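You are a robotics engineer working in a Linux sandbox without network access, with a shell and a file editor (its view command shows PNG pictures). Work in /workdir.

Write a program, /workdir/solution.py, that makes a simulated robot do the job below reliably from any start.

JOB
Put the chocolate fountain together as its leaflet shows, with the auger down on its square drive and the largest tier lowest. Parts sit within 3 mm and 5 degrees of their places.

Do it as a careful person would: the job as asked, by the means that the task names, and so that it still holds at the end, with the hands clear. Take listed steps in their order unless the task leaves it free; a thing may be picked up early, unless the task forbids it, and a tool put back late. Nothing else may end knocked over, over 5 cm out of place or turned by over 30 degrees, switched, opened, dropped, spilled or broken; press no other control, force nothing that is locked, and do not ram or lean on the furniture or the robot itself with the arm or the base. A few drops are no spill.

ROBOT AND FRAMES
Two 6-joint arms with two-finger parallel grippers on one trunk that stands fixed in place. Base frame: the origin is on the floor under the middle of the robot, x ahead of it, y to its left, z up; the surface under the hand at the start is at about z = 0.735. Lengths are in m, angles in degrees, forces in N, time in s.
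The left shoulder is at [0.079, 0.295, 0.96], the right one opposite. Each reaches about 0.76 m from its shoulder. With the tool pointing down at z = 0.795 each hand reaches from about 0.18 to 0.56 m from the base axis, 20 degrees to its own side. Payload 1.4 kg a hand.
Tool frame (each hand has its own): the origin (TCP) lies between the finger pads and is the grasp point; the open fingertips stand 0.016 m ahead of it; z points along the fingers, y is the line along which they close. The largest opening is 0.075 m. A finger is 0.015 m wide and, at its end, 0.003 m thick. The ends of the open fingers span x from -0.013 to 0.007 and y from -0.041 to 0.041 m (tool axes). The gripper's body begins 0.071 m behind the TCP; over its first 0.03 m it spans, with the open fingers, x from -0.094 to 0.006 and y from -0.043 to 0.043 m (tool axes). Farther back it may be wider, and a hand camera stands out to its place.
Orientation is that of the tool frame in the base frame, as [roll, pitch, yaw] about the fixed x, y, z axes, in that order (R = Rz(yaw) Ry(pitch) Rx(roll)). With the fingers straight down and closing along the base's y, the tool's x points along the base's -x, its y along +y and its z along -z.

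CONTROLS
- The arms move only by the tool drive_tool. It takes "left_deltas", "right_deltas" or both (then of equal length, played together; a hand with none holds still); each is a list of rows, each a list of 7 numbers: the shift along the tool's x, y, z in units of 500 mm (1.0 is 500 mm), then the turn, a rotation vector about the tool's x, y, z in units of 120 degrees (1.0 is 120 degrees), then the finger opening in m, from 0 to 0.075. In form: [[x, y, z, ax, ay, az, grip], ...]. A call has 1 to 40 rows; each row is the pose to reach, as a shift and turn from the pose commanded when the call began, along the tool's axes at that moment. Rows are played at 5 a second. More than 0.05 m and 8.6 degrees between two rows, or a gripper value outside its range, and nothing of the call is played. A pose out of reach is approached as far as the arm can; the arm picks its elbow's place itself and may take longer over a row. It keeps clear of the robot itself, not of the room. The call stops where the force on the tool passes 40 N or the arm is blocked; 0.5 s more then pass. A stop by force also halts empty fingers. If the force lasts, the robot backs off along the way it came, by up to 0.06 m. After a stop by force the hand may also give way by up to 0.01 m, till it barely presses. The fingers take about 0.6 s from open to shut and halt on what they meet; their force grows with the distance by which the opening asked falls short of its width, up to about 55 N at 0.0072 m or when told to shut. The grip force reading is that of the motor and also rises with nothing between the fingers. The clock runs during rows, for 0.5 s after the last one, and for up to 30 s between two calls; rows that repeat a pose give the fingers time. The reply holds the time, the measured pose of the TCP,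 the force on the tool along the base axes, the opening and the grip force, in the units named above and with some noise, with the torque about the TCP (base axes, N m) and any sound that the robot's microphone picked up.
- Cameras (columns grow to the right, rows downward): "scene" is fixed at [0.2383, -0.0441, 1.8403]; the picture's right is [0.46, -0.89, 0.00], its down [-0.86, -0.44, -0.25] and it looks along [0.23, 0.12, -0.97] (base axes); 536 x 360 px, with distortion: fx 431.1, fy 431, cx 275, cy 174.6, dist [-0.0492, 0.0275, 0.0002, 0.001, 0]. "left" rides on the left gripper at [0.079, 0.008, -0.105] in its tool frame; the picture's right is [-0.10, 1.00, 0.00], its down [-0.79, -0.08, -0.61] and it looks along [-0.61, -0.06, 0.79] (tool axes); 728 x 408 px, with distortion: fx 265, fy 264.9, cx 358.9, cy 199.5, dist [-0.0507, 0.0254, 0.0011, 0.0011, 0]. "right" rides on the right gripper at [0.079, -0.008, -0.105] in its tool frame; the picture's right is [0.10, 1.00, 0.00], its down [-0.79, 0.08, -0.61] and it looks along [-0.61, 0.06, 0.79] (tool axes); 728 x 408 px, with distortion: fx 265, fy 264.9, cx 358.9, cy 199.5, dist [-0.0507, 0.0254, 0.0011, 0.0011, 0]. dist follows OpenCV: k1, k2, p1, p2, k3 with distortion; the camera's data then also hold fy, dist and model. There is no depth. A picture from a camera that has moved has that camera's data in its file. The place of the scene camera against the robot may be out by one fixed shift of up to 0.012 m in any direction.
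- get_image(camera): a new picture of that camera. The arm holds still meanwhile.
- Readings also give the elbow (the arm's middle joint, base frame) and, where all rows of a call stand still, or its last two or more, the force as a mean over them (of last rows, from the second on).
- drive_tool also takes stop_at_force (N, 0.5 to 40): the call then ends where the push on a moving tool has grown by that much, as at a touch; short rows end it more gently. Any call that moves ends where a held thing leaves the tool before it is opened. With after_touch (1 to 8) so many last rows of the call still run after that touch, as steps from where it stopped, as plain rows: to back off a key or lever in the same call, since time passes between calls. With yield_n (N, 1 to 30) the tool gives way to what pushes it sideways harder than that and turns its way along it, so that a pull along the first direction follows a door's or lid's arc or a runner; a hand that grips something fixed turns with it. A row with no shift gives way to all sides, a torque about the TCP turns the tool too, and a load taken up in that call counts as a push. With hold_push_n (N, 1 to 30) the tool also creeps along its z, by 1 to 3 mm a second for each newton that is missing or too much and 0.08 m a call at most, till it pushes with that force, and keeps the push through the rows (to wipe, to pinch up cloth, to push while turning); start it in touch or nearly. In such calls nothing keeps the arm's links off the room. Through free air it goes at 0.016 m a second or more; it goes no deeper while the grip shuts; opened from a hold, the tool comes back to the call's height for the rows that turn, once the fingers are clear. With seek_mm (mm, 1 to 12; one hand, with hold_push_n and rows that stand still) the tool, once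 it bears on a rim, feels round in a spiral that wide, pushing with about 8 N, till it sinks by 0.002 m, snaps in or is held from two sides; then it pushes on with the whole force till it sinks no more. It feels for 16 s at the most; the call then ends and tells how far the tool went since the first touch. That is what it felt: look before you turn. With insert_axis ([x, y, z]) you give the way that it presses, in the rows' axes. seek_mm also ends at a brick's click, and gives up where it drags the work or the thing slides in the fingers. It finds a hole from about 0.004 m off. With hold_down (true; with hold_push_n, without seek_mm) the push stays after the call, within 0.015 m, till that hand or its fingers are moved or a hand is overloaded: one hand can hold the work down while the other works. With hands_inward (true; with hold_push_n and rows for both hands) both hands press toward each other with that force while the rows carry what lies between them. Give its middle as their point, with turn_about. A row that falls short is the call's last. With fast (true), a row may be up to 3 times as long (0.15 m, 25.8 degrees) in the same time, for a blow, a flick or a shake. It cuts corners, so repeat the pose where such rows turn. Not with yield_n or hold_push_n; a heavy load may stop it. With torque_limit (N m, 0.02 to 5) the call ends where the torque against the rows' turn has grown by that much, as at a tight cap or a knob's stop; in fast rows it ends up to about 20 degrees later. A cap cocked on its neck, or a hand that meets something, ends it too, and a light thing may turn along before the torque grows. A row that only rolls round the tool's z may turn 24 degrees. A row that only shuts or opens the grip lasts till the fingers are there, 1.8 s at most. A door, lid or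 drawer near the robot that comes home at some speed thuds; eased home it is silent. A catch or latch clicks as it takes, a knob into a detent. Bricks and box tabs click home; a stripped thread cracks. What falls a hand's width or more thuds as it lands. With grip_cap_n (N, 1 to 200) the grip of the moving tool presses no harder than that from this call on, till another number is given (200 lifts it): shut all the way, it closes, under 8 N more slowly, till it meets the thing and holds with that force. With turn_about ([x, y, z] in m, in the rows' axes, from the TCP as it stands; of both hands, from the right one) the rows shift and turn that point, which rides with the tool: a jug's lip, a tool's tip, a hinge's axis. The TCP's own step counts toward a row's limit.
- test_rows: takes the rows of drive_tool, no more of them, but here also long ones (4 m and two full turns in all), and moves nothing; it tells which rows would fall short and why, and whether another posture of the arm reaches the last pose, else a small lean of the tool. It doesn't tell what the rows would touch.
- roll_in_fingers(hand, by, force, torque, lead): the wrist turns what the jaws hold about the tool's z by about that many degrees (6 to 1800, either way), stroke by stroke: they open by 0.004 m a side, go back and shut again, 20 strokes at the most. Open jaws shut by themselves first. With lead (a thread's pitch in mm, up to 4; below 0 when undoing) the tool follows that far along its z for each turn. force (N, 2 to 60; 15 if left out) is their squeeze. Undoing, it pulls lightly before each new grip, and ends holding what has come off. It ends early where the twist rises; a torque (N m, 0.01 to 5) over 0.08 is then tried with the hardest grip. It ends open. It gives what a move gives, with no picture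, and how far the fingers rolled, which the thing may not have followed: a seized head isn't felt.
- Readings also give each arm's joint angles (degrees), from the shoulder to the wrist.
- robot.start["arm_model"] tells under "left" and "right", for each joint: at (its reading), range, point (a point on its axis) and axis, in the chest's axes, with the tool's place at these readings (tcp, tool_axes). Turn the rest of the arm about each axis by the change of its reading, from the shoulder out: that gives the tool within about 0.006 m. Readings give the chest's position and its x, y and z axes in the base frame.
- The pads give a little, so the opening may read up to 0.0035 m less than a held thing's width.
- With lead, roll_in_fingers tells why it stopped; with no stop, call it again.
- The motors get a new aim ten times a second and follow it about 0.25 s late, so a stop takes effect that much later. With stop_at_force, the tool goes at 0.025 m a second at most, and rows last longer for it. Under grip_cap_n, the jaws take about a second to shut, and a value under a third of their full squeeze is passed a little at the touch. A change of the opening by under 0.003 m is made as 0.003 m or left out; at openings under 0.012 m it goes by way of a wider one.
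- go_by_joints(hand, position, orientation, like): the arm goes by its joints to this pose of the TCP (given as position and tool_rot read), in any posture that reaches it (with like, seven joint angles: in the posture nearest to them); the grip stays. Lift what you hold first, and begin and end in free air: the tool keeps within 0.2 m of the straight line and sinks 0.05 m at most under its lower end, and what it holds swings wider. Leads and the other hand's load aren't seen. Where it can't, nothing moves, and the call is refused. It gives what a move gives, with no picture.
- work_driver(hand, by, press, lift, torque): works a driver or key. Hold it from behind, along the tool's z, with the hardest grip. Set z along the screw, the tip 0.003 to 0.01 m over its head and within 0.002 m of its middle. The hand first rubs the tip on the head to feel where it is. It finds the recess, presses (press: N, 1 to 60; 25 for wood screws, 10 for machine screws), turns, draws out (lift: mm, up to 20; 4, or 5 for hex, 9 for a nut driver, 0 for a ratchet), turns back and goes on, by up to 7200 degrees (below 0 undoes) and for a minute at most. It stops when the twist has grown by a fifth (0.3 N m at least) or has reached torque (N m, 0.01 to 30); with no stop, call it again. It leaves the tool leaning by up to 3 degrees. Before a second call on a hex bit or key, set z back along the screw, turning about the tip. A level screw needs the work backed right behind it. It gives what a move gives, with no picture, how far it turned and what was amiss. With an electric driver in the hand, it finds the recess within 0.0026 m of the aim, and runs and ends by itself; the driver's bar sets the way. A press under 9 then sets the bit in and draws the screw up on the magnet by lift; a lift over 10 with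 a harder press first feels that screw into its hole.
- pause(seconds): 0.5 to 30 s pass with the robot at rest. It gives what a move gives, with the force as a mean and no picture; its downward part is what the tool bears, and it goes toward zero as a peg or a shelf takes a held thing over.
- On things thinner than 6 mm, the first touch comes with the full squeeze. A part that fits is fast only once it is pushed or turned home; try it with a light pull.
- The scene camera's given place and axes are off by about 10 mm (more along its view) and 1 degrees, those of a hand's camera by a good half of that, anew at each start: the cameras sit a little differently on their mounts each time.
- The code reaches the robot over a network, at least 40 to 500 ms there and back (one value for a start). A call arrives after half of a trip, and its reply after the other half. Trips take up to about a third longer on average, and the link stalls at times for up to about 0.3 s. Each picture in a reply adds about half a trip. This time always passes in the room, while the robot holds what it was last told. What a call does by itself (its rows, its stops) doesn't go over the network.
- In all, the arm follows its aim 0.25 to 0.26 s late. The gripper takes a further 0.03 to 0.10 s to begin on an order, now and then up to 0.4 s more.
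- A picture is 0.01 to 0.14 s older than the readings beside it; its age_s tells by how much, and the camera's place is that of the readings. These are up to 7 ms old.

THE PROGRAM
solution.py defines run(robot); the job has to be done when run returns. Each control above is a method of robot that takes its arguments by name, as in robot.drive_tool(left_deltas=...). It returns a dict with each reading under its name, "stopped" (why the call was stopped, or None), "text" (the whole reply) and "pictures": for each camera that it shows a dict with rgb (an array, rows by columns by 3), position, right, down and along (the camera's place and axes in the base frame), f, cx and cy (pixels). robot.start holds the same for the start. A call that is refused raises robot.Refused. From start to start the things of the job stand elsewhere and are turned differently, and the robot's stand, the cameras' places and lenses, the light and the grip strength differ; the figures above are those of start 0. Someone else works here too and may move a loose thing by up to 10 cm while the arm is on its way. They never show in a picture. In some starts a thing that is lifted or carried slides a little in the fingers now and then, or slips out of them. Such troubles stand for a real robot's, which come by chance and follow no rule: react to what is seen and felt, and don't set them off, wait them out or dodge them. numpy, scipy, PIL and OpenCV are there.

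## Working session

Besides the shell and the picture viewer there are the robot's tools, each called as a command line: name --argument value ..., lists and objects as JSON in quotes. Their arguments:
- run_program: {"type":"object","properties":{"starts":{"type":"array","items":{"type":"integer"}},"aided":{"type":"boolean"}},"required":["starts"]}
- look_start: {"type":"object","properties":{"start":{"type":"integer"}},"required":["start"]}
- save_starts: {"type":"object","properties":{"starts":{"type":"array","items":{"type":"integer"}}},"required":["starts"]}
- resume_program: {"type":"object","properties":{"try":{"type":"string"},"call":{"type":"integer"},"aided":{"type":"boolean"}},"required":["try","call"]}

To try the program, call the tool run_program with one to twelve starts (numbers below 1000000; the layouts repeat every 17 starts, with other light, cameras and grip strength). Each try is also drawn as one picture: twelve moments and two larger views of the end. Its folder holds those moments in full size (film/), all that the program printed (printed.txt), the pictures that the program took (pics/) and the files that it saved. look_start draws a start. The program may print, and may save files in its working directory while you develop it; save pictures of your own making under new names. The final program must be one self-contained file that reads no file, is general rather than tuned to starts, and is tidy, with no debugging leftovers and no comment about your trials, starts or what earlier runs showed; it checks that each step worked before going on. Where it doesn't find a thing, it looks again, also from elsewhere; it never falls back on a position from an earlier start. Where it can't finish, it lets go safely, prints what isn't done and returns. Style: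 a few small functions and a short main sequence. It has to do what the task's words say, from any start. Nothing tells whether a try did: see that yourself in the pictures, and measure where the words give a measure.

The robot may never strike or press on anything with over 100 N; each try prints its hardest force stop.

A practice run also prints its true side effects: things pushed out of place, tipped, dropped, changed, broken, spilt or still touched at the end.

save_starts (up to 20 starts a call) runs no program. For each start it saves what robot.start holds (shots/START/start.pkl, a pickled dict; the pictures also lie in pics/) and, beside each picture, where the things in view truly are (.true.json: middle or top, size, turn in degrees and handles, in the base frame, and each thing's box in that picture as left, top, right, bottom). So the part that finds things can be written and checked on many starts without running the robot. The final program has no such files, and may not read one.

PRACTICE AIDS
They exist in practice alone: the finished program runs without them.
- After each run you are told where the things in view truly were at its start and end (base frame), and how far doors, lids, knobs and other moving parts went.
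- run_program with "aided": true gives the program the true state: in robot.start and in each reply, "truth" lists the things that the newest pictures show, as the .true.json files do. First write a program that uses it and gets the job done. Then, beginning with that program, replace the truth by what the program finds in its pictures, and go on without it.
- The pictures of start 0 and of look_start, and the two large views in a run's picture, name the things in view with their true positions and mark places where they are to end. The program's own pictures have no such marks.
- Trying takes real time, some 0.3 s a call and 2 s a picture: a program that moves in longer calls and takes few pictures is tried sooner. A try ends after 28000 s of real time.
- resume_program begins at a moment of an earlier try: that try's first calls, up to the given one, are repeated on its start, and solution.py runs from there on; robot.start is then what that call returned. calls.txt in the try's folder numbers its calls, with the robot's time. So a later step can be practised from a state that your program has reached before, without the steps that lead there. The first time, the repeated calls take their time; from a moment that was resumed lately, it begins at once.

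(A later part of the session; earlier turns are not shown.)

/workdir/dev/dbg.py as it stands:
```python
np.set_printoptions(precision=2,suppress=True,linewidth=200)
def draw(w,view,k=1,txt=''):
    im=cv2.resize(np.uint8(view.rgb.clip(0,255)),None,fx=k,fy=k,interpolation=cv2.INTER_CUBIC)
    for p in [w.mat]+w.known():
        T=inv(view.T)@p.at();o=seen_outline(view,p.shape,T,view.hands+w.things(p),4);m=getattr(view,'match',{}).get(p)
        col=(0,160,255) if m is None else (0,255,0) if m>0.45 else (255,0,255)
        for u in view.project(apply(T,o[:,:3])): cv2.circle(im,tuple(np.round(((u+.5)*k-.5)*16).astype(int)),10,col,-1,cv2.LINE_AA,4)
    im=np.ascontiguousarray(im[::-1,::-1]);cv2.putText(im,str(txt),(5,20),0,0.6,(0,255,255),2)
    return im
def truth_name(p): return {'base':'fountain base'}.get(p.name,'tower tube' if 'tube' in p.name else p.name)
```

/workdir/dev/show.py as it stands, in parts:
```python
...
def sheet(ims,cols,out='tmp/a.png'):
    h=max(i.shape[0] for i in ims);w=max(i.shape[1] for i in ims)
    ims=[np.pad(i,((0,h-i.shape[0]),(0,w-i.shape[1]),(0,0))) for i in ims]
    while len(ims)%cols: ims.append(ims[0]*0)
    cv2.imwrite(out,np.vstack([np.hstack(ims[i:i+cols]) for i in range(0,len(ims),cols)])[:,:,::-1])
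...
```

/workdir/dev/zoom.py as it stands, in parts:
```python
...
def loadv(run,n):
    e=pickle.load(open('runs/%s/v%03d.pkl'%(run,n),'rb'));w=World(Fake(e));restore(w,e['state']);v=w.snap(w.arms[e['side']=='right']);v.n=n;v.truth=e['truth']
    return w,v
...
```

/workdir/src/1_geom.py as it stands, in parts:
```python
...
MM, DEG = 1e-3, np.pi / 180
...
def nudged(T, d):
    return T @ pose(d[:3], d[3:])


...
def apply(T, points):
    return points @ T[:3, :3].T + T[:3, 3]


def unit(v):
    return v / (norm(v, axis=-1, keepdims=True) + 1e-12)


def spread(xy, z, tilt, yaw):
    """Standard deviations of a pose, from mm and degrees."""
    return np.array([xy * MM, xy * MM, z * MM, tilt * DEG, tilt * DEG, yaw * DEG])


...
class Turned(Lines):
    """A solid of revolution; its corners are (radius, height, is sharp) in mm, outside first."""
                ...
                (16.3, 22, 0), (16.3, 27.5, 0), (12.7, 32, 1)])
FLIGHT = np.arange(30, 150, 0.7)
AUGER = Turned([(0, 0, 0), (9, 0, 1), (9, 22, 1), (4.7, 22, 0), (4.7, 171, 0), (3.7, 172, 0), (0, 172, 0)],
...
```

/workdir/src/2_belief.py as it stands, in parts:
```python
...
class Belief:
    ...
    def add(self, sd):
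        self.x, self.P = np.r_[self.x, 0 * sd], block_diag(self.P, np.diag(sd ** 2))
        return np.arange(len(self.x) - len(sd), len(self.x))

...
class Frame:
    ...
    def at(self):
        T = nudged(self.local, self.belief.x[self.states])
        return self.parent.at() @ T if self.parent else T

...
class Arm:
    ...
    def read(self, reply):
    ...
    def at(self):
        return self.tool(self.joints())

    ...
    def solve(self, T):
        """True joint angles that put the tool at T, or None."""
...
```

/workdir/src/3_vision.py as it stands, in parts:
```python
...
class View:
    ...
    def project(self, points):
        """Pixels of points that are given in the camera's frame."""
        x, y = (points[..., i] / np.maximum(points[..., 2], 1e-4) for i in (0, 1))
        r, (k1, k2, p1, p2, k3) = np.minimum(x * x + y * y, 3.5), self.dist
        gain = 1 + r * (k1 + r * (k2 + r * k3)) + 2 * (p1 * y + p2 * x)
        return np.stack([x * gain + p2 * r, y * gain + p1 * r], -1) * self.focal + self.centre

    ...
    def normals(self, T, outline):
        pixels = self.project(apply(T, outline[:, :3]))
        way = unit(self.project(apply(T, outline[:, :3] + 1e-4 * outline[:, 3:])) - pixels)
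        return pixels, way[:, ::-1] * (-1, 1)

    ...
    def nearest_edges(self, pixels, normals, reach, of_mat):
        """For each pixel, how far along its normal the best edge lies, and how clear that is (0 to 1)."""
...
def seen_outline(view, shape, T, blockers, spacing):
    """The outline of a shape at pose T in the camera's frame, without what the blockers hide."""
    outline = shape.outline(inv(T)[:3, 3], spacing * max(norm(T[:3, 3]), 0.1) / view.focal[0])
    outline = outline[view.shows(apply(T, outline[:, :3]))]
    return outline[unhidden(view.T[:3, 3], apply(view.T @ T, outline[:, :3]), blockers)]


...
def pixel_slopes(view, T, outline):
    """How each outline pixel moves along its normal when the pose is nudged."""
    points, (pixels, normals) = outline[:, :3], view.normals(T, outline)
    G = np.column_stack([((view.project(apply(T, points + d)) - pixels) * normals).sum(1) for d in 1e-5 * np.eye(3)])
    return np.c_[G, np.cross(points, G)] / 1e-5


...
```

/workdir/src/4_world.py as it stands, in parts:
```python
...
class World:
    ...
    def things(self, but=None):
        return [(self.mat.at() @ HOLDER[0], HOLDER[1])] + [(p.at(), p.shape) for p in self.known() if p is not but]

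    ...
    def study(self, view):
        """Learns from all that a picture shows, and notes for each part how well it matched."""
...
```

View /workdir/tmp/a.png

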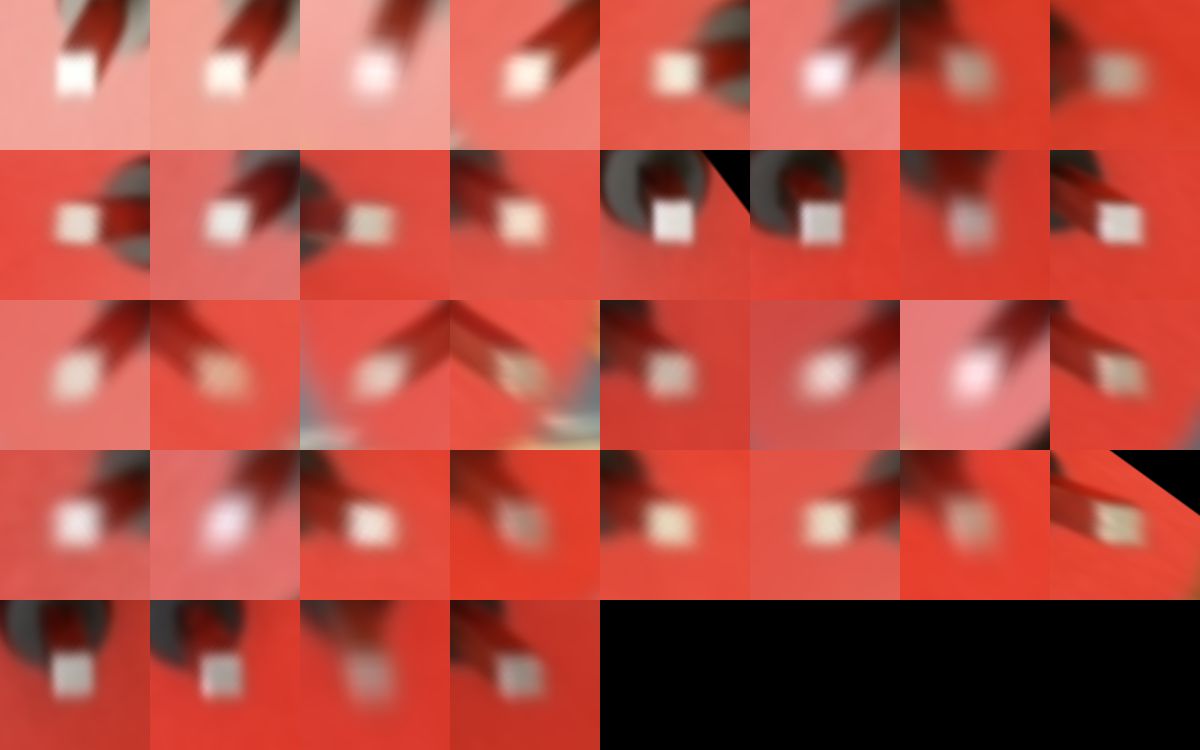

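```bash
cd /workdir && export OMP_NUM_THREADS=1 OPENBLAS_NUM_THREADS=1; cat > dev/refit.py <<'E'
# python3 dev/refit.py part "corners" "[(run,n),...]"
import sys
exec(open('dev/zoom.py').read().split("if __name__")[0])
pi=int(sys.argv[1]);C=np.array(eval(sys.argv[2]),float);C0=C.copy();S=[]
for run,n in eval(sys.argv[3]):
    w,v=loadv(run,n);w.study(v);p=w.parts[pi];S.append([v,inv(v.T)@p.at(),v.hands+w.things(p),np.zeros(6),w.robot.e['pic']['rgb']]);v.edges=v.tints=None
n=len(C)
for reach in(5,4,4,3,3,3,2,2,2,2):
    sh=Turned(C);N=2*n+6*len(S);H=np.zeros((N,N));b=np.zeros(N);hit=np.zeros((n,2));shares=[]
    for k,(v,T,bl,d,_) in enumerate(S):
        T=nudged(T,d);o=seen_outline(v,sh,T,bl,3)
        if len(o)<10: continue
        miss,clear=v.nearest_edges(*v.normals(T,o),reach,False);G=pixel_slopes(v,T,o)
        rz=np.c_[norm(o[:,:2],axis=1),o[:,2]];D=rz[:,None]-sh.at;u=np.clip((D*sh.run).sum(2)/(sh.run**2).sum(1),0,1);i=norm(D-u[...,None]*sh.run,axis=2).argmin(1);r=np.arange(len(o));u=u[r,i]
        g=np.c_[(G[:,:2]*unit(o[:,:2])).sum(1),G[:,2]]*MM;J=np.zeros((len(o),N))
        for c in(0,1): J[r,2*i+c]+=g[:,c]*(1-u);J[r,2*((i+1)%n)+c]+=g[:,c]*u
        J[:,2*n+6*k:][:,:6]=G;wt=clear/(1+(miss/(.4*reach))**2)**2*.3
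        H+=J.T@(J*wt[:,None]);b+=J.T@(wt*miss);shares.append(np.mean(clear*(abs(miss)<1)))
        j=np.where(u>.5,(i+1)%n,i);np.add.at(hit,j,np.c_[clear*(abs(miss)<1),np.ones(len(o))])
    pr=np.r_[np.full(2*n,.5),np.tile(spread(.5,.5,.5,.01)**-2,len(S))];b-=pr*np.r_[(C-C0)[:,:2].ravel(),np.concatenate([s[3] for s in S])]
    x=np.linalg.solve(H+np.diag(pr),b)*1.2;C[:,:2]+=x[:2*n].reshape(-1,2);C[C0[:,0]==0,0]=0
    for k,s in enumerate(S): s[3]=s[3]+x[2*n+6*k:][:6]
print(np.round(shares,2))
for c,h in zip(C,hit): print(c.round(1),'%.2f of %d'%(h[0]/(h[1]+1e-9),h[1]))
out=[]
for v,T,bl,d,rgb in S[:6]:
    T=nudged(T,d);U=v.project(apply(T,seen_outline(v,sh,T,bl,3)[:,:3]));u=(U.max(0)+U.min(0))/2;k=min(720/(np.ptp(U[:,0])+20),400/(np.ptp(U[:,1])+20))
    M=np.array([[-k,0,360+k*u[0]],[0,-k,200+k*u[1]]]);im=cv2.warpAffine(rgb,M,(720,400),flags=cv2.INTER_CUBIC)
    for x in U: cv2.circle(im,tuple(np.round((M@[*x,1])*16).astype(int)),12,(0,255,0),-1,cv2.LINE_AA,4)
    out.append(im)
sheet(out,2)
E
python3 dev/refit.py 1 "[(12.7,0,1),(59.5,0,0),(81,25.5,0),(85.8,25.8,0),(85.8,28,1),(79.5,28,1),(57,3,0),(20,3,0),(20,22,1),(16.3,22,0),(16.3,27.5,0),(14.3,32,0),(13,32,1)]" "[('009_start11',n) for n in (10,12,14,15)]+[('011_start11',n) for n in (42,56,25,26,29,31,40,48,51)]+[('009_start11',n) for n in (0,2,3,4,11)]"
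```

```text
[0.82 0.82 0.66 0.65 0.83 0.87 0.71 0.75 0.75 0.85 0.62 0.76 0.92 0.18 0.81]
[12.7  0.   1. ] 0.00 of 1
[61.  -0.2  0. ] 0.59 of 223
[81.4 24.9  0. ] 0.94 of 29
[85.9 26.9  0. ] 0.83 of 725
[86.  28.1  1. ] 0.79 of 2518
[80.9 27.6  1. ] 0.71 of 2377
[57.  3.  0.] 0.00 of 0
[20.  3.  0.] 0.80 of 93
[19.8 22.2  1. ] 0.79 of 431
[16. 22.  0.] 0.75 of 29
[16.1 28.2  0. ] 0.63 of 85
[13.6 31.7  0. ] 0.87 of 75
[12.7 32.1  1. ] 0.92 of 278
```

View /workdir/tmp/a.png

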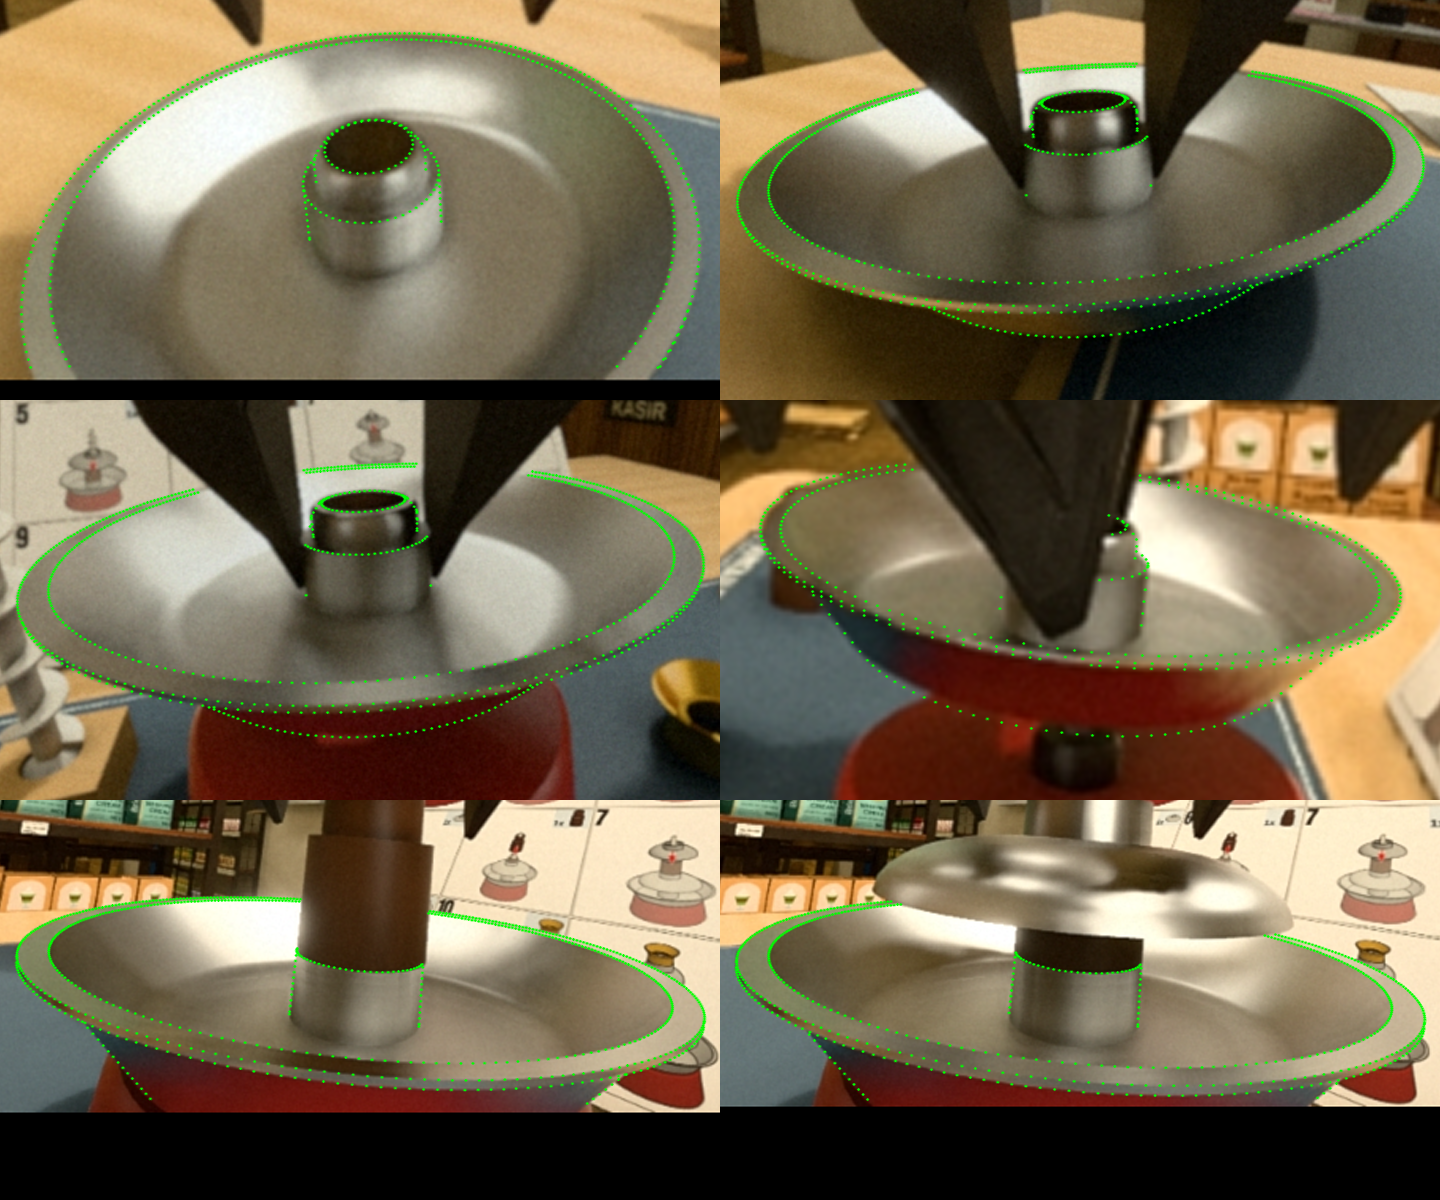

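```bash
cd /workdir && export OMP_NUM_THREADS=1 OPENBLAS_NUM_THREADS=1; python3 - <<'E'
s=open('src/1_geom.py').read()
a=s.index('BASIN = ');b=s.index('FLIGHT =')
s=s[:a]+'''BASIN = Turned([(12.8, 0, 1), (61, 0, 0), (81.4, 24.9, 0), (86, 26.7, 0), (86, 28, 1), (80.9, 27.7, 1), (57, 3, 0),
                (20, 3, 0), (20, 22, 1), (16, 22, 0), (16, 28.5, 0), (13.7, 31.9, 0), (12.8, 32, 1)])
'''+s[b:]
open('src/1_geom.py','w').write(s)
E
python3 dev/refit.py 3 "[(16.8, 0, 1), (20.2, 0, 1), (20.2, 36, 1), (16.2, 36, 0), (16.2, 56.6, 0),(13.7,59.9,0), (12.9, 60, 1),(12.9, 10, 1), (16.8, 10, 0)]" "[('011_start11',n) for n in (36,37,38,39,41,42,43,31,48)]"
python3 dev/refit.py 4 "[(60,0,0),(62,.5,1),(57.2,8.5,0),(50,13.2,0),(38,16.6,0),(21,18.5,1),(21,32,1),(16.7,32,1),(16.7,18.2,1),(46,11,0)]" "[('011_start11',n) for n in (44,45,46,47,49,51,56,48,57,30)]"; cp tmp/a.png tmp/b.png
python3 dev/refit.py 9 "[(16.8, 0, 1), (20.1, 0, 1), (20.1, 11, 0), (28, 23.6, 1), (26.3, 24, 0), (16.1, 12, 0), (13.1, 12, 1), (13.1, 10, 0), (16.8, 10, 0)]" "[('011_start11',n) for n in (22,44,45,48,24)]+[('009_start11',n) for n in (14,)]"
```

```text
[0.88 0.89 0.89 0.86 0.82 0.92 0.53 0.96 0.78]
[16.8  0.   1. ] 0.00 of 0
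[20.2  0.1  1. ] 0.90 of 358
[20.3 36.1  1. ] 0.78 of 454
[16.2 35.9  0. ] 0.85 of 68
[16.3 57.1  0. ] 0.90 of 68
[14.7 59.6  0. ] 0.88 of 106
[13. 60.  1.] 0.82 of 160
[12.9 10.   1. ] 0.00 of 0
[16.8 10.   0. ] 0.00 of 0
[0.81 0.85 0.84 0.87 0.81 0.86 0.87 0.81 0.69 0.87]
[60.2  0.1  0. ] 0.90 of 173
[61.9  0.4  1. ] 0.85 of 667
[58.4  7.8  0. ] 0.69 of 174
[50.1 13.   0. ] 0.91 of 157
[37.9 16.8  0. ] 0.82 of 186
[20.9 18.2  1. ] 0.81 of 339
[20.9 32.   1. ] 0.84 of 325
[16.7 32.2  1. ] 0.87 of 77
[17.  18.6  1. ] 1.00 of 5
[46. 11.  0.] 0.00 of 0
[0.84 0.81 0.99 0.76 0.8  0.77]
[17.1  0.4  1. ] 0.36 of 21
[20.   0.9  1. ] 0.73 of 100
[19.6 11.5  0. ] 0.43 of 36
[27.8 24.4  1. ] 0.91 of 287
[26.7 23.6  0. ] 1.00 of 18
[16.1 12.   0. ] 0.00 of 0
[13.2 13.   1. ] 0.75 of 72
[14.4 11.7  0. ] 1.00 of 23
[16.9 10.1  0. ] 0.00 of 0
```

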